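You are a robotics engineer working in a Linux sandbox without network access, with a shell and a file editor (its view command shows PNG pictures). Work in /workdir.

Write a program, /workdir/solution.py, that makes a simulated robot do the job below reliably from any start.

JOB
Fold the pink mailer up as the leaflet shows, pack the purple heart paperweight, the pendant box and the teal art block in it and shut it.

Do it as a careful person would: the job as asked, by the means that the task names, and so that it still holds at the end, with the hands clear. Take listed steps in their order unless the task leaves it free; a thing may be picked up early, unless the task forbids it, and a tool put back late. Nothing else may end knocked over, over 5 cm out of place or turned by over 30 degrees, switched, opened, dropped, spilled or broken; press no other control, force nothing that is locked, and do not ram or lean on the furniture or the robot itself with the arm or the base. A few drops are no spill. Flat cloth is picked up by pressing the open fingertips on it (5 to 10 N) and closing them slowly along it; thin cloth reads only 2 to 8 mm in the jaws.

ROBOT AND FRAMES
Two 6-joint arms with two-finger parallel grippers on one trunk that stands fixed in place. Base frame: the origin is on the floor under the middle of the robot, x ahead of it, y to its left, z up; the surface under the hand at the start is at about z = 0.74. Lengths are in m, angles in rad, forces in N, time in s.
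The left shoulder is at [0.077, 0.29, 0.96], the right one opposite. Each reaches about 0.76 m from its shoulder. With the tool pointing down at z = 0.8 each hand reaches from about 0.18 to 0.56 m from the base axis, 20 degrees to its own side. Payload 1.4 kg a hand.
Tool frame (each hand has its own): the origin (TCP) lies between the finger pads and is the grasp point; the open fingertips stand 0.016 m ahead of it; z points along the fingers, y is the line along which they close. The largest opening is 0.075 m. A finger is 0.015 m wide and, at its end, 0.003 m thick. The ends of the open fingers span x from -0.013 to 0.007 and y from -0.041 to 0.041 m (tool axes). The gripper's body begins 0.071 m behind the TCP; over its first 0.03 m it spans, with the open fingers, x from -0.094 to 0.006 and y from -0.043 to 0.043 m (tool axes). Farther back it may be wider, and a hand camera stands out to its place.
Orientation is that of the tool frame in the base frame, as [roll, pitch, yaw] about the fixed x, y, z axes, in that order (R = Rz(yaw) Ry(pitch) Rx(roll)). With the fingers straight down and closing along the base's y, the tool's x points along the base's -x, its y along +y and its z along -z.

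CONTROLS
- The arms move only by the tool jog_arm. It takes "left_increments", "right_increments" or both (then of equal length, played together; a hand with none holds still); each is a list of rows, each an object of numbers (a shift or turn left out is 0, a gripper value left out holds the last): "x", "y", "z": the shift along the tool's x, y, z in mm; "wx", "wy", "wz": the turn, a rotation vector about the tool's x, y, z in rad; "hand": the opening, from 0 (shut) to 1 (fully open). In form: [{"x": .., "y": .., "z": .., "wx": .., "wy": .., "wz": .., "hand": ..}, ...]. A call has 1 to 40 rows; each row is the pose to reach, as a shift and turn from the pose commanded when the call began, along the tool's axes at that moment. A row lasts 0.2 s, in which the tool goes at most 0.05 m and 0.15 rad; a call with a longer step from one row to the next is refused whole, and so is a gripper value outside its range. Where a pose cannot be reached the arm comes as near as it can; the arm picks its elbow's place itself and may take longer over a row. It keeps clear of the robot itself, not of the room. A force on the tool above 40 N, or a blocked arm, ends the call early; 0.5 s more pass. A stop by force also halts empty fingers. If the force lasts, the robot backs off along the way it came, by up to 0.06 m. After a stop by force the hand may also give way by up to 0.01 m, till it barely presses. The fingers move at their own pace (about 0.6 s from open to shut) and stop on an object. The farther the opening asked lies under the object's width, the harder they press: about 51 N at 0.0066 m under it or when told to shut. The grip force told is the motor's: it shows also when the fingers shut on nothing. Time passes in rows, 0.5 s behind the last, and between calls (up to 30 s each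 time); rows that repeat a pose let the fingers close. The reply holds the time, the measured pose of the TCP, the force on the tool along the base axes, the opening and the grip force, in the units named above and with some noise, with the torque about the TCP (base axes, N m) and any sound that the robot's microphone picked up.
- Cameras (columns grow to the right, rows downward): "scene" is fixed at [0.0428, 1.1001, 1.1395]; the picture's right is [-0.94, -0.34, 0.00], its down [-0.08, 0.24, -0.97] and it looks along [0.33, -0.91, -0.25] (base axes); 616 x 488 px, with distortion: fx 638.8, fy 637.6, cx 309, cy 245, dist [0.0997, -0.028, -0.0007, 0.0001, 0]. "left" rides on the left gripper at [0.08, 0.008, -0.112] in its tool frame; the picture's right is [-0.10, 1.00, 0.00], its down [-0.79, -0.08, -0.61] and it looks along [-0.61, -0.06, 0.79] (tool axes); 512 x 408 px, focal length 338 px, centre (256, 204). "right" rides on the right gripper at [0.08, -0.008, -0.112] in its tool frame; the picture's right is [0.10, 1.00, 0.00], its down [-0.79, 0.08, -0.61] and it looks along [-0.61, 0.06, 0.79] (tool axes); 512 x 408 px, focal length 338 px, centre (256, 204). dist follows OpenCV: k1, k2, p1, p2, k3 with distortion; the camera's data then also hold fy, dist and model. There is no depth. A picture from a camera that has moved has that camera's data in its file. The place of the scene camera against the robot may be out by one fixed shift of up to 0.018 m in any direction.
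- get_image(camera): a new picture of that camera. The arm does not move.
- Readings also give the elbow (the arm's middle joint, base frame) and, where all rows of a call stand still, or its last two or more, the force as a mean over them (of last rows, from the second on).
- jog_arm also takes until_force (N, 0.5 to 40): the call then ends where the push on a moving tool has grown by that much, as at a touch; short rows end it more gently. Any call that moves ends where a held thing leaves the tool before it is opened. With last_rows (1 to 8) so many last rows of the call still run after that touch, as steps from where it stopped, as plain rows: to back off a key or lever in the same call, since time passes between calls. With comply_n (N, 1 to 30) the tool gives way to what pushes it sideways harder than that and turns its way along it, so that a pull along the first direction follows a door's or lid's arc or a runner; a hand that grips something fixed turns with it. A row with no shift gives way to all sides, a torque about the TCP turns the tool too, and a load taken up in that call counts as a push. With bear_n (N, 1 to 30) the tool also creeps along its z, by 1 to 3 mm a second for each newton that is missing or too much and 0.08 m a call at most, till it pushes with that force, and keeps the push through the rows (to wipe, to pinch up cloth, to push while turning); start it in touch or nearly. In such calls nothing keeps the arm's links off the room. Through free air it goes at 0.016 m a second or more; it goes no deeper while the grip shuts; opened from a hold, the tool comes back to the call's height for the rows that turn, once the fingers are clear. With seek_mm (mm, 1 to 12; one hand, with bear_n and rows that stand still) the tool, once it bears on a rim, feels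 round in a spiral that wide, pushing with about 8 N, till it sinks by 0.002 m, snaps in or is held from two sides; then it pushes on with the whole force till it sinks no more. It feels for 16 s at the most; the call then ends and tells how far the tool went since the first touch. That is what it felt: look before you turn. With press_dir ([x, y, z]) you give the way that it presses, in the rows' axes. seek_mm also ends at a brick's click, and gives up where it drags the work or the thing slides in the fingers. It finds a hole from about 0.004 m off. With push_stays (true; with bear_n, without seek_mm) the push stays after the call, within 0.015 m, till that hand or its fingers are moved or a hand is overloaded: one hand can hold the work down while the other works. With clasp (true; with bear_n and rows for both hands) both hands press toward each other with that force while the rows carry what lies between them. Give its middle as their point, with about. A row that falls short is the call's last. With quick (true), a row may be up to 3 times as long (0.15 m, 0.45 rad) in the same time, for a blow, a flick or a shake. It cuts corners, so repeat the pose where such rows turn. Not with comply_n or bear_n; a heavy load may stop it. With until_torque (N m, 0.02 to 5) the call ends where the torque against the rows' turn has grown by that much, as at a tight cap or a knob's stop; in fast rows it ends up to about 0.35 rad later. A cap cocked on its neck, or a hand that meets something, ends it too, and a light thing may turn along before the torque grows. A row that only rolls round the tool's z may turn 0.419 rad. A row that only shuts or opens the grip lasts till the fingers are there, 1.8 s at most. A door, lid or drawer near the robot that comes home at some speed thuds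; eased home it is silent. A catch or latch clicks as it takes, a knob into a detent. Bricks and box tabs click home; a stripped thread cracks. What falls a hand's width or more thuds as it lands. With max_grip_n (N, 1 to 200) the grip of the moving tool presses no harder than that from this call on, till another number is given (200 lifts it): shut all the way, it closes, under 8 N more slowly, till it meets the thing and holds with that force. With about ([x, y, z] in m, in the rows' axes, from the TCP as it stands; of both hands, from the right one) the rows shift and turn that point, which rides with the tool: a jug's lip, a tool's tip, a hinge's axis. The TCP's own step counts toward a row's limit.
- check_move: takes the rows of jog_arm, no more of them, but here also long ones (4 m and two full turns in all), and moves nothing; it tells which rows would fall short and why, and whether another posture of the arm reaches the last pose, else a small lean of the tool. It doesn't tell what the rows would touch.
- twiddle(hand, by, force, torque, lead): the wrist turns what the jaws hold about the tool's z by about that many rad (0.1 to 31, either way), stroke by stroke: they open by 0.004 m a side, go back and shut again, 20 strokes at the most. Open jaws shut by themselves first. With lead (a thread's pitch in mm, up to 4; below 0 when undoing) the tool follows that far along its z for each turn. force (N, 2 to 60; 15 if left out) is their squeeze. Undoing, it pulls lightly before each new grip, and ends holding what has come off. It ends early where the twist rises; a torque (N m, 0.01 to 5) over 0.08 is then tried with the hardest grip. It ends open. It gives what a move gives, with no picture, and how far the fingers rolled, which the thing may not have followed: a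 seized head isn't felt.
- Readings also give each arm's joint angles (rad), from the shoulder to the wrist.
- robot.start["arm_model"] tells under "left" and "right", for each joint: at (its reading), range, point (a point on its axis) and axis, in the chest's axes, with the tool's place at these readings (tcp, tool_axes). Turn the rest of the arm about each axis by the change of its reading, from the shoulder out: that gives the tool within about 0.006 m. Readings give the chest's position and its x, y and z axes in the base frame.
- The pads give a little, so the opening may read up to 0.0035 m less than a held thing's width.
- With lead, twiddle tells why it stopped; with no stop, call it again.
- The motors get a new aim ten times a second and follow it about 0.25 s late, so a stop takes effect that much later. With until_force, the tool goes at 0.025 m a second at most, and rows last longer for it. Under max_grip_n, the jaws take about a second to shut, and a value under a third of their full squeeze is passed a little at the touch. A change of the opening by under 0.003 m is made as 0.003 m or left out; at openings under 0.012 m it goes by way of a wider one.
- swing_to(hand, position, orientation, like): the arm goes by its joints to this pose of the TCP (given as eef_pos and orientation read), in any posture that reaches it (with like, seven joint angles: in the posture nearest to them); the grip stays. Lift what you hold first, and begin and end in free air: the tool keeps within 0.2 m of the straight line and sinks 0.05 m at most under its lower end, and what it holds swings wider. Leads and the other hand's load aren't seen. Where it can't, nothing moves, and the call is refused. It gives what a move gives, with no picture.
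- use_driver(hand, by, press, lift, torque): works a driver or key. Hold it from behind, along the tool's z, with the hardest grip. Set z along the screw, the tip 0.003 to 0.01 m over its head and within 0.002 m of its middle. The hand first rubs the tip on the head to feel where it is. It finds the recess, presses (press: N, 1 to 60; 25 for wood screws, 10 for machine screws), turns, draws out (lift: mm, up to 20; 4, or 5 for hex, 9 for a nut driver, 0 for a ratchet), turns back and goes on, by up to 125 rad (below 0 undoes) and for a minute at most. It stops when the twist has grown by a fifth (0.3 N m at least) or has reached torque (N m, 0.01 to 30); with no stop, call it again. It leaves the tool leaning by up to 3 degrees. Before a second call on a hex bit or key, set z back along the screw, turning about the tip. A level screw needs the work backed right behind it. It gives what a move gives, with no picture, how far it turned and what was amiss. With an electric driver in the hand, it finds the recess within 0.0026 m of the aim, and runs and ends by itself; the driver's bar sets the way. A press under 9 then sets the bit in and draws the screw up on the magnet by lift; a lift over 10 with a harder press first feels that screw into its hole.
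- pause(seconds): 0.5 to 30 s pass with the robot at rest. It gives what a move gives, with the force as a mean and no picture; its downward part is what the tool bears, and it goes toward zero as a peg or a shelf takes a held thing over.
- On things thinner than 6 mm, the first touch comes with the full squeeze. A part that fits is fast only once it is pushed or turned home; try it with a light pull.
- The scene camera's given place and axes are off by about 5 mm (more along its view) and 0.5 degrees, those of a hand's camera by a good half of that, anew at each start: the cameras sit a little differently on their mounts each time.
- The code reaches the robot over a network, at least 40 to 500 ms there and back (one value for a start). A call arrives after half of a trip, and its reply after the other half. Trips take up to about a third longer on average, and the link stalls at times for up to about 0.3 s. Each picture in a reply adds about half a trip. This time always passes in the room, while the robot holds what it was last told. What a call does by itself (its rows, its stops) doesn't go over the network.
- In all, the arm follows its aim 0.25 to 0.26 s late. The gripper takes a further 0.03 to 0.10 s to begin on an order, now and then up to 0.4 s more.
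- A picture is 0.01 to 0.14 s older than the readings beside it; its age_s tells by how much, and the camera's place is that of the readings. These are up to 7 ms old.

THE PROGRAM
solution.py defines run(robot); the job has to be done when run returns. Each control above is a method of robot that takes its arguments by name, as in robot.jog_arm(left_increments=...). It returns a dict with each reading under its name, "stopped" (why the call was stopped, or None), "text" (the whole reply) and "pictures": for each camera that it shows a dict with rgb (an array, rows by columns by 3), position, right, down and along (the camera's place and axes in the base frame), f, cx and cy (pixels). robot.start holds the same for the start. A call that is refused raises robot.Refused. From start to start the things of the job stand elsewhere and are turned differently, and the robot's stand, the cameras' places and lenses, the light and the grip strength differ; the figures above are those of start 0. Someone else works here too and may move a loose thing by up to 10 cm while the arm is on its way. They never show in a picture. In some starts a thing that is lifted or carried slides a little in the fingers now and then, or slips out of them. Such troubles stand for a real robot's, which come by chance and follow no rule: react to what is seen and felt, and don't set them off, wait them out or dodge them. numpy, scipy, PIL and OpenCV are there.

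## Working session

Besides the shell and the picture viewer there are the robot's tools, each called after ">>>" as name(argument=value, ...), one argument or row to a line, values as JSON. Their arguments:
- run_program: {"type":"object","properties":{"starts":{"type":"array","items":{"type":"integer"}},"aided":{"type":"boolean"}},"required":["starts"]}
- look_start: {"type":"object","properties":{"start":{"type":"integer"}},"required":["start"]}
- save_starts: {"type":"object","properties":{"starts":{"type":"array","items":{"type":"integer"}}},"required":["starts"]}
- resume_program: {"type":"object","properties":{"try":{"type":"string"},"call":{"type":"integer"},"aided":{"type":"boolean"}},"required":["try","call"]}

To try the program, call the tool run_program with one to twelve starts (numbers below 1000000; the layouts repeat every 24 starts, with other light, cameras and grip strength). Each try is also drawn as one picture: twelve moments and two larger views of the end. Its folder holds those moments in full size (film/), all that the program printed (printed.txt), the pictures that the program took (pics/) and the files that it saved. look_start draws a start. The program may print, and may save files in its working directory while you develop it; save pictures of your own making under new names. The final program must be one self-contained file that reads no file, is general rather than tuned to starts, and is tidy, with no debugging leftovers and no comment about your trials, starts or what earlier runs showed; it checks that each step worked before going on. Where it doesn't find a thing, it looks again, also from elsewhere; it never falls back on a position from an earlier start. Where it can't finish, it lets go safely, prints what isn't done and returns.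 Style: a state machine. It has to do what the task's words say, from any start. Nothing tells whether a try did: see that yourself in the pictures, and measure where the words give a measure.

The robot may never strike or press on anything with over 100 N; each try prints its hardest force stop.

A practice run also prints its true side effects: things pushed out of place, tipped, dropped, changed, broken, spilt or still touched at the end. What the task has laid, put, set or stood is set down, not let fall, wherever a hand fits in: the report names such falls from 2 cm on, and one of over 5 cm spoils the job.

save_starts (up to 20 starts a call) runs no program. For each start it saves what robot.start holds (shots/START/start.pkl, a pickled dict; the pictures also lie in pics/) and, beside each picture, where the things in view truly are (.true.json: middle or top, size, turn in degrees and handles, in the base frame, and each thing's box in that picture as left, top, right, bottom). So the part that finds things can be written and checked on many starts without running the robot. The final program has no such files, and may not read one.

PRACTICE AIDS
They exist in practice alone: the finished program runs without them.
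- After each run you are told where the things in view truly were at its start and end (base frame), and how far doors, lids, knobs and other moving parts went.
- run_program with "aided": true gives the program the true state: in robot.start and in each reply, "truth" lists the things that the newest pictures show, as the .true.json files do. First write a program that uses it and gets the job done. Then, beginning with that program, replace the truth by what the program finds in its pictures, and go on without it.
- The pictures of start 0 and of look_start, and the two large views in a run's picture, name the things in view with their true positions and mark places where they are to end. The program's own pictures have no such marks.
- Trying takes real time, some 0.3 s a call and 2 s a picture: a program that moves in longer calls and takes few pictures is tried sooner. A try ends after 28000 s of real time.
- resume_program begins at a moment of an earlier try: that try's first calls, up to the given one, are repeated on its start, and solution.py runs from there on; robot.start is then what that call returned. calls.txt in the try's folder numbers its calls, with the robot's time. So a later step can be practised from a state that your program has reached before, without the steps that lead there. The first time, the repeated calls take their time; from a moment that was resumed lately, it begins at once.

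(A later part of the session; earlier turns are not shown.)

```bash
cd /workdir && cat s/kin.py s/arm.py s/card.py
```

```text
from collections import Counter, namedtuple
from contextlib import contextmanager, suppress
from itertools import product

import numpy as np
import cv2
from scipy.spatial.transform import Rotation as Rot
from scipy.optimize import least_squares
from scipy.ndimage import map_coordinates

DEG = np.pi / 180
SIDES = ('left', 'right')


def unit(v):
    v = np.asarray(v, float)
    return v / np.linalg.norm(v)


def rot(vec):
    return cv2.Rodrigues(np.asarray(vec, float))[0]


def rotvec(R):
    return Rot.from_matrix(R).as_rotvec()


def pose(R=np.eye(3), p=(0, 0, 0)):
    T = np.eye(4)
    T[:3, :3] = R
    T[:3, 3] = p
    return T


def inv(T):
    return pose(T[:3, :3].T, -T[:3, :3].T @ T[:3, 3])


def apply(T, pts):
    return np.asarray(pts, float) @ T[:3, :3].T + T[:3, 3]


def hinge(point, axis, angle):
    R = rot(np.asarray(axis, float) * angle)
    return pose(R, np.asarray(point, float) - R @ point)


def blend(A, B, s):
    R = A[:3, :3] @ rot(s * rotvec(A[:3, :3].T @ B[:3, :3]))
    return pose(R, A[:3, 3] + s * (B[:3, 3] - A[:3, 3]))


def wrapped(angle):
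    return (angle + np.pi) % (2 * np.pi) - np.pi


def bearing(direction):
    return np.arctan2(direction[1], direction[0])


def read_pose(reply, side):
    R = Rot.from_euler('xyz', reply[side + '_orientation']).as_matrix()
    return pose(R, reply[side + '_eef_pos'])


class Chain:
    """Kinematics of one arm in the base frame."""
    USED = [0, 1, 3, 4, 5, 6]

    def __init__(self, start, side):
        m = start['arm_model'][side]
        chest = pose(np.array(start['chest axes']).T, start['chest position'])
        self.at = np.array(m['at'])[self.USED]
        self.range = np.array(m['range'])[self.USED]
        self.point = apply(chest, np.array(m['point'])[self.USED])
        self.axis = np.array([unit(chest[:3, :3] @ m['axis'][i]) for i in self.USED])
        axes = Rot.from_matrix(np.array(m['tool_axes']).T).as_matrix()
        self.tool = chest @ pose(axes, m['tcp'])

    def frames(self, q):
        """The tool's pose and the joints' points and axes."""
        T, points, axes = np.eye(4), [], []
        for p, a, d in zip(self.point, self.axis, q - self.at):
            points.append(T[:3, :3] @ p + T[:3, 3])
            axes.append(T[:3, :3] @ a)
            T = T @ hinge(p, a, d)
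        return T @ self.tool, np.array(points), np.array(axes)

    def fk(self, q):
        return self.frames(q)[0]

    def jacobian(self, q):
        T, points, axes = self.frames(q)
        return T, np.vstack([np.cross(axes, T[:3, 3] - points).T, axes.T])

    def ik(self, goal, q, shift=0.):
        """Joints nearest to the goal, and what is left of the way (m, rad)."""
        q = np.array(q, float)
        weight = np.array([1, 1, 1, .2, .2, .2])
        for _ in range(40):
            T, J = self.jacobian(q + shift)
            e = np.r_[goal[:3, 3] - T[:3, 3], rotvec(goal[:3, :3] @ T[:3, :3].T)]
            if np.abs(e).max() < 2e-5:
                break
            J = J * weight[:, None]
            step = np.linalg.solve(J.T @ J + 1e-5 * np.eye(6), J.T @ (e * weight))
            new = np.clip(q + step * min(1, .4 / np.abs(step).max()), *self.range.T)
            if np.abs(new - q).max() < 1e-6:
                break
            q = new
        return q, np.linalg.norm(e[:3]), np.linalg.norm(e[3:])


TABLE = 0.74
DOWN = np.diag([-1., 1., -1.])
MOUNT = {'left': pose(rot([-.49651, -.54713, 1.60107]), [.0801, .0078, -.1115]),
         'right': pose(rot([-.53319, -.48349, 1.41522]), [.0801, -.0078, -.1108])}


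class Failure(Exception):
    """A step could not be done."""


class Slipped(Failure):
    """What the fingers held has left them."""


class Arm:
    """One arm with the errors of its joints, base and camera mount."""
    SAG = np.array([0, .04, .03, .58, .7, 0]) * DEG
    MASS = np.array([1.25, .85, .46, .35, .55])
    STIFFNESS = np.array([300., 280., 200., 16., 14., 9.])
    SPREAD = np.r_[np.array([.5, .5, .6, 4, 1.8, 1.8]) * DEG,
                   [.7 * DEG, .7 * DEG, .3 * DEG], [.012, .018, .005],
                   [.5 * DEG] * 3, [.0035] * 3]

    def __init__(self, start, side):
        self.side = side
        self.chain = Chain(start, side)
        self.error = np.zeros(18)
        self.cast = colour_cast(start['pictures'][side])
        self.q = self.chain.at.copy()
        self.aim_q = self.q.copy()
        self.aim = read_pose(start, side)
        self.hand = 1.
        self.read(start)
        self.goal = self.tool()

    def read(self, reply):
        self.q = self.chain.ik(read_pose(reply, self.side), np.array(reply[self.side + '_joint angles'])[Chain.USED])[0]
        self.gap, self.squeeze = reply[self.side + '_finger_gap'], reply[self.side + '_finger_force']
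        self.force = np.array(reply.get(self.side + '_mean force', reply[self.side + '_force']))

    def sag(self, q):
        T, points, axes = self.chain.frames(q)
        centres = np.vstack([(points[1:5] + points[2:]) / 2, apply(T, [-.044, 0, -.095])])
        torque = np.zeros(6)
        for j in range(1, 5):
            lever = self.MASS[j - 1:] @ (centres[j - 1:] - points[j])
            torque[j] = 9.81 * (axes[j, 1] * lever[0] - axes[j, 0] * lever[1])
        return self.SAG * torque

    def base(self, error):
        shoulder = self.chain.point[1]
        R = rot(error[6:9])
        return pose(R, shoulder - R @ shoulder + error[9:12])

    def tool(self, q=None, error=None, sag=None):
        """True pose of the tool at these joint readings."""
        q = self.q if q is None else q
        error = self.error if error is None else error
        sag = self.sag(q) if sag is None else sag
        return self.base(error) @ self.chain.fk(q + error[:6] + sag)

    def mount(self, error=None):
        error = self.error if error is None else error
        return MOUNT[self.side] @ pose(rot(error[12:15]), error[15:18])

    def solve(self, goal, q=None):
        """Joint readings at which the tool truly has this pose, and by how much (m) it falls short."""
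        q = self.aim_q if q is None else q
        shift = self.error[:6] + self.sag(q)
        for _ in range(2):
            q = self.chain.ik(inv(self.base(self.error)) @ goal, q, shift)[0]
            shift = self.error[:6] + self.sag(q)
        got = self.tool(q)
        return q, np.linalg.norm(got[:3, 3] - goal[:3, 3]) + .1 * np.linalg.norm(rotvec(got[:3, :3].T @ goal[:3, :3]))

    def give(self, q, push):
        """How far the joints give way when the fingertips push with this force."""
        T, points, axes = self.chain.frames(q)
        return np.cross(axes, apply(T, [0, 0, .016]) - points) @ push * (1 / self.STIFFNESS + self.SAG)

    def loaded(self):
        """True pose of the tool, with what the links give under the present push."""
        return self.tool(self.q + (self.q - self.aim_q) * self.SAG * self.STIFFNESS)


class Rig:
    """Both arms, moved in true poses."""

    def __init__(self, robot):
        self.robot = robot
        self.arms = {side: Arm(robot.start, side) for side in SIDES}
        self.clicks = 0

    def __getitem__(self, side):
        return self.arms[side]

    def take(self, reply):
        """Note what a reply tells. A call that ends early resets both commanded poses."""
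        trouble = reply['stopped'] or next((line for line in reply['text'].splitlines() if 'out of reach' in line), None)
        self.clicks += any('heard' in line and 'click' in line for line in reply['text'].splitlines())
        for arm in self.arms.values():
            arm.read(reply)
            if trouble:
                arm.aim, arm.aim_q, arm.goal = arm.chain.fk(arm.q), arm.q, arm.tool()
        return trouble

    def pause(self, seconds):
        self.take(self.robot.pause(seconds=seconds))

    def swing(self, side, q):
        """Move through free air to these joints; this also renews the commanded pose."""
        arm = self[side]
        T = arm.chain.fk(q)
        try:
            reply = self.robot.swing_to(hand=side, position=T[:3, 3].tolist(), like=np.insert(q, 2, 0).tolist(),
                                        orientation=Rot.from_matrix(T[:3, :3]).as_euler('xyz').tolist())
        except self.robot.Refused as refusal:
            raise Failure(str(refusal))
        arm.aim, arm.aim_q, arm.goal = T, np.array(q), arm.tool(q)
        trouble = self.take(reply)
        if trouble:
            raise Failure(trouble)

    def shortened(self, rows):
        """The same rows, equal in number for both arms, with the long ones cut up."""
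        result, last = {side: [] for side in rows}, {side: self[side].aim_q for side in rows}
        for k in range(max(len(steps) for steps in rows.values())):
            goals = {side: steps[min(k, len(steps) - 1)] for side, steps in rows.items()}
            parts = 1
            for side, (q, _, _) in goals.items():
                fk = self[side].chain.fk
                step = inv(fk(last[side])) @ fk(last[side] + (q - last[side]) / 10)
                parts = max(parts, 1 + int(10 * max(np.linalg.norm(step[:3, 3]) / .04, np.linalg.norm(rotvec(step[:3, :3])) / .125)))
            for side, (q, hand, goal) in goals.items():
                result[side] += [(last[side] + (q - last[side]) * (n + 1) / parts, hand, goal) for n in range(parts)]
                last[side] = q
        return result

    def play(self, rows, **options):
        """Play rows of (joints, opening, true pose) for one or both arms."""
        rows = self.shortened(rows)
        for first in range(0, len(next(iter(rows.values()))), 40):
            call = {}
            for side, steps in rows.items():
                back = inv(self[side].aim)
                call[side + '_increments'] = []
                for q, hand, _ in steps[first:first + 40]:
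                    step = back @ self[side].chain.fk(q)
                    values = np.r_[step[:3, 3] * 1000, rotvec(step[:3, :3]), hand]
                    call[side + '_increments'].append(dict(zip(('x', 'y', 'z', 'wx', 'wy', 'wz', 'hand'), values.tolist())))
            try:
                reply = self.robot.jog_arm(**call, **options)
            except self.robot.Refused as refusal:
                raise Failure(str(refusal))
            for side, steps in rows.items():
                arm = self[side]
                arm.aim_q, arm.hand, arm.goal = steps[first:first + 40][-1]
                arm.aim = arm.chain.fk(arm.aim_q)
            trouble = self.take(reply)
            if trouble:
                raise Slipped(trouble) if 'left the tool' in trouble else Failure(trouble)


# The mailer's frame: origin under the middle of its floor, x along the long side, y towards the lid.
THICK = .003
HALF_X, HALF_Y, WALL = .0882, .0515, .058


def mirrored(points):
    return [(-x, y) for x, y in reversed(points)]


def build_panels():
    """For each panel: its parent, a point on its crease, the crease's axis and its outline in the flat blank (mm)."""
    def whole(half):
        return half + mirrored(half)

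    ear = [(85, 53.8), (126.5, 54.3), (131.3, 58.5), (131, 93.2), (108, 106.5), (85, 107.8)]
    panels = {
        'floor': (None, (0, 0), (1, 0), whole([(88.2, -51.5), (88.2, 51.5)])),
        'front': ('floor', (0, -51.5), (-1, 0), whole([(.1, -99.5), (6.2, -101.5), (9.6, -105.5), (10.5, -110), (85, -110), (85, -51.5)])),
        'back': ('floor', (0, 51.5), (1, 0), whole([(85, 51.5), (85, 109.4)])),
        'lid': ('back', (0, 109.4), (1, 0), whole([(77, 109.4), (77, 208.5)])),
        'tuck': ('lid', (0, 208.5), (1, 0), whole([(73.4, 208.5), (73.3, 243), (71.2, 248.9), (68.2, 253.4), (61.6, 258.8), (56, 261.7)]))}
    for tag, g in (('R', 1), ('L', -1)):
        side = {
            'front ear': ('front', 85, [(x, -y) for x, y in reversed(ear)]),
            'back ear': ('back', 85, ear),
            'outer': ('floor', 88.2, [(88.2, -53.3), (146.4, -53.3), (146.4, 53.3), (88.2, 53.3)]),
            'top': ('outer' + tag, 146.4, [(146.4, -49.2), (153.2, -49.2), (153.2, 49.2), (146.4, 49.2)]),
            'inner': ('top' + tag, 153.2, [(153.2, -49.2), (210.5, -46.2), (210.5, 46.2), (153.2, 49.2)]),
            'wing': ('lid', 77, [(77, 111.5), (88.6, 114), (100.3, 121.3), (110.5, 131.7), (119.3, 143.5), (125.6, 154.7), (125.5, 186.7), (77, 203.5)])}
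        for name, (parent, x, outline) in side.items():
            panels[name + tag] = (parent, (g * x, 0), (0, -g), outline if g > 0 else mirrored(outline))
    return {name: (parent, np.array([*point, 1.5]) / 1000, np.array([*axis, 0.]), np.array(outline) / 1000)
            for name, (parent, point, axis, outline) in panels.items()}


PANELS = build_panels()
CREASES = list(PANELS)[1:]


def panel_poses(angles):
    """Where each panel of the flat blank has gone, in the mailer's frame (angles in degrees)."""
    poses = {None: np.eye(4)}
    for name, (parent, point, axis, _) in PANELS.items():
        poses[name] = poses[parent] @ hinge(point, axis, angles.get(name, 0.) * DEG)
    return poses


def flat_rim(step=.004):
    """Points on the rim of the flat blank, with their outward normals."""
    outlines = [panel[3].astype('f4') for panel in PANELS.values()]
    points, normals = [], []
    for outline in outlines:
        for a, b in zip(outline, np.roll(outline, -1, 0)):
            count = int(np.linalg.norm(b - a) / step + .5)
            normal = unit([b[1] - a[1], a[0] - b[0]])
            for p in a + (np.arange(count)[:, None] + .5) / max(count, 1) * (b - a):
                probe = tuple((p + .004 * normal).tolist())
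                if all(cv2.pointPolygonTest(o, probe, True) < -.002 for o in outlines):
                    points.append([*p, THICK])
                    normals.append([*normal, 0])
    return np.array(points), np.array(normals)


RIM, RIM_NORMAL = flat_rim()


def on_table(x, y, yaw):
    return pose(rot([0, 0, yaw]), [x, y, TABLE])


def place_of(T):
    return np.array([T[0, 3], T[1, 3], bearing(T[:3, 0])])


def rolled(tag):
    """Angles of the creases about a side wall that is rolled over the ears."""
    return {'outer' + tag: 90, 'top' + tag: 81, 'inner' + tag: 98, 'front ear' + tag: 90, 'back ear' + tag: 90, 'front': 90, 'back': 90}


OPEN_BOX = rolled('L') | rolled('R')
WORK_PLACE = np.array([.412, 0, -90 * DEG])


class Mailer:
    """What is known of the mailer: its place (x, y, yaw) and the angles of its creases (degrees)."""

    def __init__(self, place, angles=None, tipped=0.):
        self.place, self.tipped = np.array(place, float), tipped
        self.angles = dict.fromkeys(PANELS, 0.) | (angles or {})

    @property
    def frame(self):
        return on_table(*self.place)

    @property
    def astray(self):
        """The shift and turn that would bring it to the work place."""
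        x, y, yaw = WORK_PLACE - self.place
        return np.array([x, y, wrapped(yaw)])

    def panel(self, name, angles=None):
        """Pose of a panel in the mailer's frame, with some creases at other angles."""
        return panel_poses(self.angles | (angles or {}))[name]

    def poses(self):
        """Poses of all panels in the base frame."""
        tipped = hinge([0, HALF_Y, 0], [-1, 0, 0], self.tipped * DEG)
        return self.frame @ tipped @ np.array(list(panel_poses(self.angles).values())[1:])
```

```bash
cd /workdir && cat s/hand.py s/rest.py s/lid.py
```

```text
UP = np.array([0, 0, 1.])
X, Y = np.eye(3)[:2]
TIP = np.array([.003, 0, .016])
FULL_GAP = .075


def mm(*values):
    return np.array(values, float) / 1000


def shift(vector):
    return pose(p=vector)


def hand_pose(point, pointing, closing, on=TIP):
    """Tool pose whose fingers point and close as given, with the tool's point `on` at `point`."""
    z = unit(pointing)
    y = unit(np.asarray(closing, float) - z * (z @ closing))
    R = np.array([np.cross(y, z), y, z]).T
    return pose(R, np.asarray(point) - R @ on)


def drawn_back(T, distance):
    return T @ shift([0, 0, -distance])


def lean(towards, degrees):
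    """The direction that leans from straight down towards a level direction."""
    return np.cos(degrees * DEG) * -UP + np.sin(degrees * DEG) * unit([*towards[:2], 0])


def sweep(first, last, step):
    return np.linspace(first, last, int(abs(last - first) / step) + 2)


def park_pose(sign):
    return pose(DOWN, [.26, -sign * .36, .98])


def rest_pose(sign):
    """Where a hand waits and looks at the work place."""
    heading = unit([-sign, .8, 0])
    return on_table(*WORK_PLACE) @ hand_pose(mm(sign * 165, -70, 215), lean(heading, 10), np.cross(UP, heading))


class Room:
    frame = np.eye(4)


ROOM = Room()


class Hand:
    """One hand, moved about in the frame of a thing. Its sign is that of the mailer's x on its side."""

    def __init__(self, rig, side, thing):
        self.rig, self.side, self.arm, self.thing = rig, side, rig[side], thing
        self.sign, self.tag = (1, 'R') if side == 'right' else (-1, 'L')

    @property
    def goal(self):
        """The pose to which the hand was last sent."""
        return inv(self.thing.frame) @ self.arm.goal

    def where(self, on=TIP):
        return apply(inv(self.thing.frame) @ self.arm.loaded(), on)

    def rows(self, poses, gaps=None, pushes=(0, 0, 0)):
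        """Rows through these poses; the joints are led on by as much as they give under the pushes."""
        frame, q, rows = self.thing.frame, self.arm.aim_q, []
        hands = np.broadcast_to(self.arm.hand if gaps is None else np.divide(gaps, FULL_GAP), len(poses))
        for T, hand, push in zip(poses, hands, np.broadcast_to(pushes, (len(poses), 3))):
            q, short = self.arm.solve(frame @ T, q)
            if short > .004:
                raise Failure(f'the {self.side} hand cannot reach {np.round((frame @ T)[:3, 3], 3)}')
            rows.append((q + self.arm.give(q, frame[:3, :3] @ push), float(hand), frame @ T))
        return rows

    def follow(self, poses, gaps=None, pushes=(0, 0, 0), **options):
        self.rig.play({self.side: self.rows(poses, gaps, pushes)}, **options)

    def line(self, *goals, speed=.16):
        """Poses, one for each row, along straight lines through the goals."""
        poses = [self.goal]
        for B in goals:
            A = poses[-1]
            seconds = max(np.linalg.norm(B[:3, 3] - A[:3, 3]) / speed, np.linalg.norm(rotvec(A[:3, :3].T @ B[:3, :3])) / .6)
            count = max(1, int(np.ceil(seconds / .2)))
            poses += [blend(A, B, (k + 1) / count) for k in range(count)]
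        return poses

    def go(self, *goals, gap=None, speed=.16):
        self.follow(self.line(*goals, speed=speed), gap)

    def swing(self, T, slack=.004):
        """Go through free air to this pose, or to within `slack` of it."""
        q, short = self.arm.solve(self.thing.frame @ T, self.arm.chain.at)
        if short > slack:
            raise Failure(f'the {self.side} hand cannot reach {np.round((self.thing.frame @ T)[:3, 3], 3)}')
        if np.abs(q - self.arm.aim_q).max() > .005:
            self.rig.swing(self.side, np.clip(q, *(self.arm.chain.range + [.02, -.02]).T))

    def park(self):
        self.swing(inv(self.thing.frame) @ park_pose(self.sign))

    def rest(self):
        self.go(inv(self.thing.frame) @ rest_pose(self.sign), gap=FULL_GAP)

    def look(self):
        return View(self.rig.robot.get_image(camera=self.side)['pictures'][self.side], self.arm)

    def grip(self, gap, force=200):
        self.rig.play({self.side: [(self.arm.aim_q, gap / FULL_GAP, self.arm.goal)] * 2}, max_grip_n=force)

    def press(self, T, force, aside=(0, 0, 0), gap=0.):
        """Set the fingertips down at T and bear on it with this force, then push aside as well."""
        self.go(shift(.03 * UP) @ T, shift(.006 * UP) @ T, gap=gap)
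        push = .7 * force
        self.follow([shift(.003 * UP) @ T] + [T] * 4, pushes=np.outer([0, .2, .6, 1, 1], -push * UP))
        push += np.clip(.7 * (force - self.arm.force[2]), -.4 * force, .4 * force)
        self.follow([T] * 3, pushes=np.outer([.4, .8, 1], aside) - push * UP)

    def pinch(self, T, gap=.035, force=45, approach=.06):
        """Take hold of card at T."""
        self.go(drawn_back(T, approach), gap=gap)
        self.go(T, speed=.09)
        self.grip(0, force)
        if not .0012 < self.arm.gap < .013:
            raise Failure(f'the {self.side} hand did not get hold of the card')

    def let_go(self, gap=.03, back=.06):
        self.grip(gap)
        self.go(drawn_back(self.goal, back))

    def free(self):
        """Stop pushing, wherever the hand is, let go and draw back."""
        here = inv(self.thing.frame) @ self.arm.loaded()
        self.follow([here] * 2)
        if .001 < self.arm.gap < .02:
            self.grip(self.arm.gap + .02)
        if self.where()[2] < .17:
            self.go(drawn_back(here, .07))


DRAG_POINTS = mm(*[(x * sign, y, 3) for x, y in ((0, -85), (105, -75), (60, -80), (120, 0), (105, 78), (50, 80), (98, 160), (0, 160)) for sign in (1, -1)])


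def handiness(frame, pair):
    """How well the left and the right hand can bear on these two points of the blank."""
    left, right = apply(frame, pair)
    beyond = sum(max(.33 - x, x - .5, 0) + max(sign * y - .04, 0) for (x, y, _), sign in ((left, -1), (right, 1)))
    return min(left[1] - right[1], .2) - 2 * beyond - .2 * np.linalg.norm(np.mean(pair, 0) - mm(0, 45, 3))


def drag(rig, mailer, press=9.):
    """Slide the flat blank towards the work place, with a fingertip of each hand on it."""
    place = mailer.place + mailer.astray / np.ceil(abs(mailer.astray[2]) / (50 * DEG) + 1e-9)
    first, last = mailer.frame, on_table(*place)
    points = max(product(DRAG_POINTS, repeat=2), key=lambda pair: min(handiness(blend(first, last, s), pair) for s in (0, .5, 1)))
    hands = [Hand(rig, side, ROOM) for side in SIDES]
    ways = [[hand_pose(apply(blend(first, last, s), point), lean([.6, hand.sign, 0], 12), Y) for s in np.linspace(0, 1, 14)] for hand, point in zip(hands, points)]
    pushes = [press * (.65 * unit(way[-1][:3, 3] - way[0][:3, 3] + 1e-6) - UP) for way in ways]

    def both(rows):
        rig.play({hand.side: rows(hand, way, push) for hand, way, push in zip(hands, ways, pushes)})

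    for hand, way in zip(hands, ways):
        hand.swing(shift(.06 * UP) @ way[0])
    both(lambda hand, way, _: hand.rows(hand.line(shift(.006 * UP) @ way[0]), 0.))
    both(lambda hand, way, _: hand.rows([shift(.003 * UP) @ way[0], way[0], way[0]], pushes=np.outer([0, -.5, -1], press * UP)))
    both(lambda hand, way, push: hand.rows(way, pushes=push))
    for _ in range(2):
        for hand, way, push in zip(hands, ways, pushes):
            aside = (push + 150 * (apply(way[-1], TIP) - hand.where()))[:2]
            push[:2] = aside * min(1, .8 * press / np.linalg.norm(aside))
        both(lambda hand, way, push: hand.rows([way[-1]] * 2, pushes=push))
    both(lambda hand, way, _: hand.rows([way[-1]] + hand.line(shift(.08 * UP) @ way[-1])))
    mailer.place = place


class Closer(Folder):
    """The moves that shut the folded mailer. One hand bears on a side wall meanwhile."""

    @contextmanager
    def borne_on(self, hand, gap=.04, y=-15):
        T = hand_pose(mm(hand.sign * 85, y, 61), lean(-hand.sign * X, 55), -hand.sign * Y)
        hand.go(shift(mm(hand.sign * 45, -20, 70)) @ T, gap=gap)
        hand.press(T, 19, gap=gap)
        yield
        hand.go(T, shift(mm(hand.sign * 5, 0, 15)) @ T, shift(mm(hand.sign * 50, -20, 60)) @ T)

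    def wing(self, hand):
        """Turn a wing in with the wrist, then squeeze it against the lid so that its crease sets."""
        name, h = 'wing' + hand.tag, hand.sign

        def on_wing(angle):
            return self.mailer.panel(name, {name: angle}) @ hand_pose(mm(h * 103, 167.4, 1.5), [-h * np.sin(55 * DEG), -np.cos(55 * DEG), 0], h * UP)

        def astride(x, y):
            return self.mailer.panel('lid') @ hand_pose(mm(h * x, 155, 53 - y), [-h * np.sin(62 * DEG), -np.cos(62 * DEG), 0], h * UP)

        with self.borne_on(self.other(hand)):
            first = self.mailer.angles[name]
            if first < 45:
                hand.go(shift(mm(0, -40, 0)) @ drawn_back(on_wing(first), .075), gap=.037)
                hand.pinch(on_wing(first), .037, 30)
                hand.follow([on_wing(a) for a in np.r_[sweep(first, 108, 7), 108, sweep(108, 60, 8)]])
                hand.let_go(.022, .04)
            hand.go(shift(mm(0, 0, 10)) @ astride(135, 10), astride(115, 41), gap=.036)
            hand.go(astride(48, 41), speed=.06)
            hand.follow([astride(48, y) for y in (43, 45, 47, 47)], 0., max_grip_n=12)
            self.rig.pause(3)
            hand.follow([astride(48, y) for y in (45, 43, 41, 41)], .036)
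            hand.go(astride(130, 41), speed=.08)
            hand.go(astride(150, 0))

    def crease_tuck(self):
        """Take the tuck flap by its edge and turn it forward with the wrist, while the lid leans back."""
        def at(angles):
            return self.mailer.panel('tuck', dict(zip(('lid', 'tuck'), angles))) @ hand_pose(
                mm(-25, 238, 1.5), [np.cos(48 * DEG), -np.sin(48 * DEG), 0], -UP)

        first, most, last = (self.mailer.angles['lid'], self.mailer.angles['tuck']), (-38, 116), (4, 70)
        with self.borne_on(self.right):
            self.left.pinch(at(first), .04, 30, .05)
            self.left.follow([at(angles) for angles in np.linspace(first, most, 18)])
            self.rig.pause(10)
            self.left.follow([at(angles) for angles in np.linspace(most, last, 7)])
            self.left.let_go(.024, .05)
            self.left.rest()

    def shut(self):
        """Straddle the tuck flap's crease: one finger bends the flap in behind the front wall, the other presses the lid home."""
        def tips(lid, tuck):
            return [tip_on(name, self.mailer, 0, y, 0, {'lid': lid, 'tuck': tuck}) for name, y in (('lid', 182), ('tuck', 238))]

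        def at(point, finger, slope, gap):
            turn = rot(X * slope)
            return hand_pose(point, turn @ lean(X, 45), turn @ Y, TIP + [0, finger * gap / 2, 0])

        def leading(angles):
            on_lid, on_tuck = tips(*angles)
            span = on_lid - on_tuck
            slope, gap = max(np.arctan2(span[2], span[1]), -15 * DEG), np.linalg.norm(span)
            levers = [(tips(*(angles + step))[1] - on_tuck)[1:] / DEG for step in np.eye(2)]
            moments = np.clip((angles - first) / 35, 0, 1) * [.17, .13]
            return at(on_tuck, -1, slope, gap), gap, np.r_[0, np.linalg.solve(levers, moments)]

        hand = self.left
        first = lid, tuck = np.array([self.mailer.angles['lid'], self.mailer.angles['tuck']])
        stops = [first, (np.clip(lid + 4, 30, 48), tuck + 6), (47, max(tuck + 8, 88)), (50, 104), (52, 114), (61, 113), (68, 108)]
        poses, gaps, pushes = zip(*[leading(angles) for a, b in zip(stops, stops[1:]) for angles in np.linspace(a, b, 6, endpoint=False)])
        lids = np.r_[68, 68, 69, np.linspace(70, 91, 8)]
        opening = np.interp(lids, [68, 76], [gaps[-1] + .006, .068])
        with self.borne_on(self.right, .065, -8):
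            hand.go(shift(.045 * UP) @ poses[0], shift(.006 * UP) @ poses[0], gap=gaps[0])
            hand.follow(poses, gaps, pushes, max_grip_n=12)
            hand.follow([at(tips(a, 90)[0], 1, np.interp(a, [68, 80], [30, 8]) * DEG, gap) for a, gap in zip(lids, opening)], opening, -4 * UP)
            hand.follow([hand.goal] * 3, pushes=-6 * UP)
            hand.go(drawn_back(hand.goal, .09))
            hand.rest()
```

```bash
cd /workdir && cat s/fold.py
```

```text
def tip_on(name, mailer, x, y, off, angles):
    """The point that lies `off` outside a panel at (x, y) of the flat blank (mm), in the mailer's frame."""
    return apply(mailer.panel(name, angles), mm(x, y, -off))


class Flap:
    """A flap of the blank that is lifted from the table by the side of the shut fingers at its edge."""

    def __init__(self, hand, crease, inward, length, closing, aside):
        self.hand, self.crease, self.inward, self.length, self.closing, self.aside = hand, crease, inward, length, closing, aside
        self.on = TIP + [0, np.sign(closing @ inward) * .0015, 0]

    def along(self, angle):
        """From the flap's edge to its crease."""
        return self.inward * np.cos(angle * DEG) - UP * np.sin(angle * DEG)

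    def edge(self, angle):
        return self.crease - self.length * self.along(angle)

    def pose(self, point, forward, aside):
        return hand_pose(point, forward * self.inward - UP + aside * self.aside, self.closing, self.on)

    def pry(self, preload, top=28):
        """Lift the flat flap a little way by friction, so that it keeps a bend; tell whether the finger kept its edge."""
        def at(angle, outside=0., height=0.):
            return self.pose(self.edge(angle) - outside * self.inward + height * UP, -np.tan((2 + .62 * angle) * DEG), .3)

        hand = self.hand
        hand.go(at(0, .005, .03), at(0, .005, .006), gap=0)
        hand.follow([at(0, .005, z) for z in (.003, 0, 0)], pushes=np.outer([0, 0, -6], UP))
        height = hand.where(self.on)[2]
        hand.follow([at(0, d, height) for d in (.005, .002, 0, 0, 0)], pushes=np.outer([0, .3, .6, 1, 1], preload * self.inward) - 5 * UP)
        for angles in np.split(np.linspace(0, top, 9)[1:], [5]):
            hand.follow([at(a, 0, height) for a in angles], pushes=[preload * self.along(a) + 1.5 * UP for a in angles])
            kept = (hand.where(self.on) - self.edge(angles[-1])) @ self.inward < .013
            if not kept:
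                break
            hand.rig.pause(4)
        hand.go(hand.goal, at(0, .012, .03))
        return kept

    def fold(self, first, top, preload):
        """Fold the flap from where it stands to well past upright, and hold it there till the crease has set."""
        overlap = min(.012, self.edge(first)[2] - .001)

        def at(angle, away=(0, 0, 0)):
            over = np.clip((angle - 80) / 25, 0, 1)
            face = self.edge(angle) + .011 * self.along(angle) + .003 * self.along(angle + 90)
            point = (self.edge(angle) - overlap * UP) * (1 - over) + face * over
            return self.pose(point + away, np.interp(angle, [10, 50, 130], [0, .2, .3]), np.interp(angle, [35, 110], [.3, .85]))

        def push(angle):
            return preload * np.clip((70 - angle) / 35, 0, 1) * self.along(angle) + (2.5 + 2 * (angle > 135)) * self.along(angle - 90)

        outside = -(.008 + first * .0002) * self.inward
        self.hand.go(at(first, outside + .04 * UP), at(first, outside), gap=0)
        self.hand.follow([at(first, outside / 2)] + [at(first)] * 3, pushes=np.outer([0, .4, .8, 1], preload * self.inward))
        angles = sweep(first, top, 6)[1:]
        self.hand.follow([at(a) for a in angles], pushes=[push(a) for a in angles])
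        self.hand.rig.pause(10)
        self.hand.go(*[at(a) for a in sweep(top, 80, 10)], at(80, -.015 * self.inward + .03 * UP))


class Folder:
    """The moves that fold the mailer. One hand always holds it while the other works."""

    def __init__(self, rig, mailer):
        self.rig, self.mailer = rig, mailer
        self.left, self.right = (Hand(rig, side, mailer) for side in SIDES)

    def other(self, hand):
        return self.left if hand is self.right else self.right

    def hold_down(self, x, y, aside, back=0., force=19):
        self.right.press(hand_pose(mm(x, y, 3), lean([-1, -back, 0], 42), -Y), force, aside)

    def leave_floor(self):
        self.right.go(shift(mm(20, 0, 60)) @ self.right.goal, shift(mm(110, -35, 110)) @ self.right.goal)

    def stand_up(self, name, flap, preload):
        first = self.mailer.angles[name]
        if first > 9 or any(flap.pry(preload) for _ in range(3)):
            flap.fold(max(first, 12), 158, .7 * preload)
        self.leave_floor()

    def front_wall(self):
        self.hold_down(12, 26, -5 * Y, .4)
        self.stand_up('front', Flap(self.left, mm(-48, -51.5, 0), Y, .0585, Y, X), 9)

    def handle(self):
        """Stand the left back ear up, as a handle for the back wall."""
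        self.hold_down(60, 75, -3 * X)
        self.stand_up('back earL', Flap(self.left, mm(-85, 75, 0), X, .0463, -X, .6 * Y), 7)

    def on_handle(self, back):
        point = tip_on('back earL', self.mailer, -111, 85, -1.5, {'back': back, 'back earL': 90})
        return hand_pose(point, lean(Y, back + self.wrist_lead), -X)

    def turn_back_wall(self, angle, down=6):
        angles = sweep(self.mailer.angles['back'], angle, 5)
        self.left.follow([self.on_handle(a) for a in [*angles, angle]], pushes=-down * UP)
        self.mailer.angles['back'] = angle

    def hold_back_wall(self):
        """Take the back wall by its ear and turn it as far towards upright as the wrist goes; tell where it will spring back to."""
        first = self.mailer.angles['back']
        self.wrist_lead = max(13 - 1.3 * first, -43)
        self.left.pinch(self.on_handle(first), approach=.035)
        self.turn_back_wall(min(91, 53 - self.wrist_lead))
        return .6 * self.mailer.angles['back'] - 7

    def drop_back_wall(self, angle):
        self.turn_back_wall(angle + 2, 0)
        self.left.let_go(back=.035)
        self.mailer.angles['back'] = angle

    def ratchet(self):
        """Work the back wall up in strokes: each starts from where the last one sprang back to."""
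        while self.mailer.angles['back'] < 38:
            sprung = self.hold_back_wall()
            self.rig.pause(7)
            self.drop_back_wall(sprung)

    def raise_back_wall(self):
        self.hold_down(30, 0, (0, 0, 0), force=10)
        self.ratchet()
        self.left.free()
        self.leave_floor()

    def hold_front_wall(self, hand, down=7):
        def at(angle):
            return self.mailer.panel('front', {'front': angle}) @ hand_pose(
                mm(hand.sign * 45, -90, 1.5), [-hand.sign * np.sin(40 * DEG), np.cos(40 * DEG), 0], -hand.sign * UP)

        hand.pinch(at(self.mailer.angles['front']))
        hand.follow([at(90)] * 2, pushes=-down * UP)
        self.mailer.angles['front'] = 90

    def carry_home(self):
        """Take the mailer by its front wall and slide it back to the work place."""
        hand = self.left if self.mailer.place[1] > 0 else self.right
        self.hold_front_wall(hand, 0)
        hand.go(inv(self.mailer.frame) @ on_table(*WORK_PLACE) @ hand.goal, speed=.05)
        hand.free()
        self.mailer.place = WORK_PLACE.copy()

    def ear(self, hand, wall, top=172):
        """Fold an ear in with the shut fingers, from outside. The back wall, which nothing holds, sways with the push."""
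        name, h = f'{wall} ear{hand.tag}', hand.sign
        heading = [-h, .2, 0]

        def at(angle, away=(0, 0, 0)):
            back = np.interp(angle, [-20, 70, 165], [self.mailer.angles['back'], 75, 65])
            point = tip_on(name, self.mailer, h * 116, 86.5 if wall == 'back' else -86.5, 5.5, {name: angle, 'back': back})
            return hand_pose(point + mm(*away), lean(heading, 38), np.cross(UP, heading))

        self.hold_front_wall(self.other(hand))
        first = min(self.mailer.angles[name] - 28, 55)
        hand.go(at(first, (h * 50, -15, 60)), at(first, (h * 35, 0, 0)), gap=0)
        hand.follow(hand.line(at(first)) + [at(a) for a in sweep(first, top, 10)] + [at(top)])
        self.rig.pause(10)
        hand.go(at(120), at(95), at(95, (h * 30, 0, 50)))
        hand.rest()
        self.other(hand).free()

    def astride(self, hand, z, x=85., y=-12, tilt=27):
        return hand_pose(mm(hand.sign * x, y, z), lean(Y, tilt), -X)

    def on_roll(self, hand, outer, curl, tilt, gap, off):
        """The finger that leads the side flap, `off` outside it near its edge."""
        h, tag = hand.sign, hand.tag
        point = tip_on('inner' + tag, self.mailer, h * 196.5, -12, off, {'outer' + tag: outer, 'top' + tag: curl / 2, 'inner' + tag: curl / 2})
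        turn = rot(Y * h * tilt * DEG)
        return hand_pose(point, turn @ lean(Y, 27), turn @ -X, TIP + [0, h * gap / 2, 0])

    def roll(self, hand):
        """Roll a side wall over the ears. The other hand, which holds the mailer, tips it so that a finger gets under the flap."""
        holder, h = self.other(hand), hand.sign
        held = holder.goal
        tipped = hinge(mm(-h * 88, 0, 0), Y, -h * 7 * DEG) @ held
        under = self.on_roll(hand, 15, 0, 45, 0, 14)
        hand.go(shift(mm(h * 40, 0, 60)) @ under, shift(mm(h * 40, 0, 0)) @ under, gap=0)
        holder.go(tipped, speed=.05)
        hand.go(under, speed=.08)
        holder.follow([blend(tipped, held, .5), held, held], pushes=np.outer([0, -3, -8], UP))
        hand.follow([self.on_roll(hand, a, 0, 45, 0, 2 + 14 * np.tan(max(0, 55 - a) * DEG)) for a in np.linspace(15, 90, 12)])
        curls = np.r_[10:171:10, 175, 175]
        gaps = np.interp(curls, [0, 20, 80, 110, 140, 160, 175], [0, 0, .07, .065, .045, .03, .018])
        hand.follow([self.on_roll(hand, 90, c, np.interp(c, [0, 100, 130], [45, 8, 0]), g, 1) for c, g in zip(curls, gaps)], gaps)
        self.mailer.angles |= {name + hand.tag: 90 for name in ('outer', 'top', 'inner')}

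    def reroll(self, hand):
        """Gather a side wall that has sprung half open between the open fingers."""
        h = hand.sign

        def at(x, z, tilt, gap):
            turn = rot(Y * h * tilt * DEG)
            return hand_pose(mm(h * x, -12, z), turn @ lean(Y, 27), turn @ -X, TIP - [0, h * gap / 2, 0])

        hand.go(at(160, 100, 32, FULL_GAP), at(150, 30, 32, FULL_GAP), gap=FULL_GAP)
        hand.go(at(90, 33, 32, FULL_GAP), speed=.06)
        steps = np.linspace(0, 3, 18)
        gaps = np.interp(steps, [0, 1, 2, 3], [FULL_GAP, .046, .038, .018])
        hand.follow([at(90, np.interp(s, [2, 3], [33, 22]), np.interp(s, [1, 2], [32, 0]), gap) for s, gap in zip(steps, gaps)], gaps)

    def seat(self, hand):
        """Squeeze the roll till its tab is over the slot, and stroke the inner wall down with a light grip till the tab clicks."""
        clicks = self.rig.clicks
        for force in (6, 9, 4, 7, 11):
            with suppress(Failure):
                self.squeeze(hand)
                for _ in range(4):
                    hand.follow([self.astride(hand, 26, 84)] * 3, max_grip_n=force)
                    if hand.arm.squeeze < force + 4:
                        break
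                hand.follow([self.astride(hand, z, 84) for z in (23, 20, 16, 12, 9, 9)], pushes=-4 * UP)
            if self.rig.clicks > clicks:
                break
            hand.follow([self.astride(hand, 26, 82)] * 3, .018)
        hand.let_go(back=.07)

    def squeeze(self, hand):
        for _ in range(3):
            hand.follow([self.astride(hand, 26, 82)] * 4, 0., max_grip_n=200)
            self.rig.pause(1.5)
            if hand.arm.gap < .012:
                return
        raise Failure('the side wall does not close up')

    def side_wall(self, hand):
        if hand is self.right:
            self.ratchet()
            self.hold_back_wall()
        else:
            self.right.pinch(self.astride(self.right, 36, y=10, tilt=47))
        if self.mailer.angles['outer' + hand.tag] < 25:
            self.roll(hand)
        else:
            self.reroll(hand)
        self.seat(hand)
        hand.rest()
        self.other(hand).free()
```

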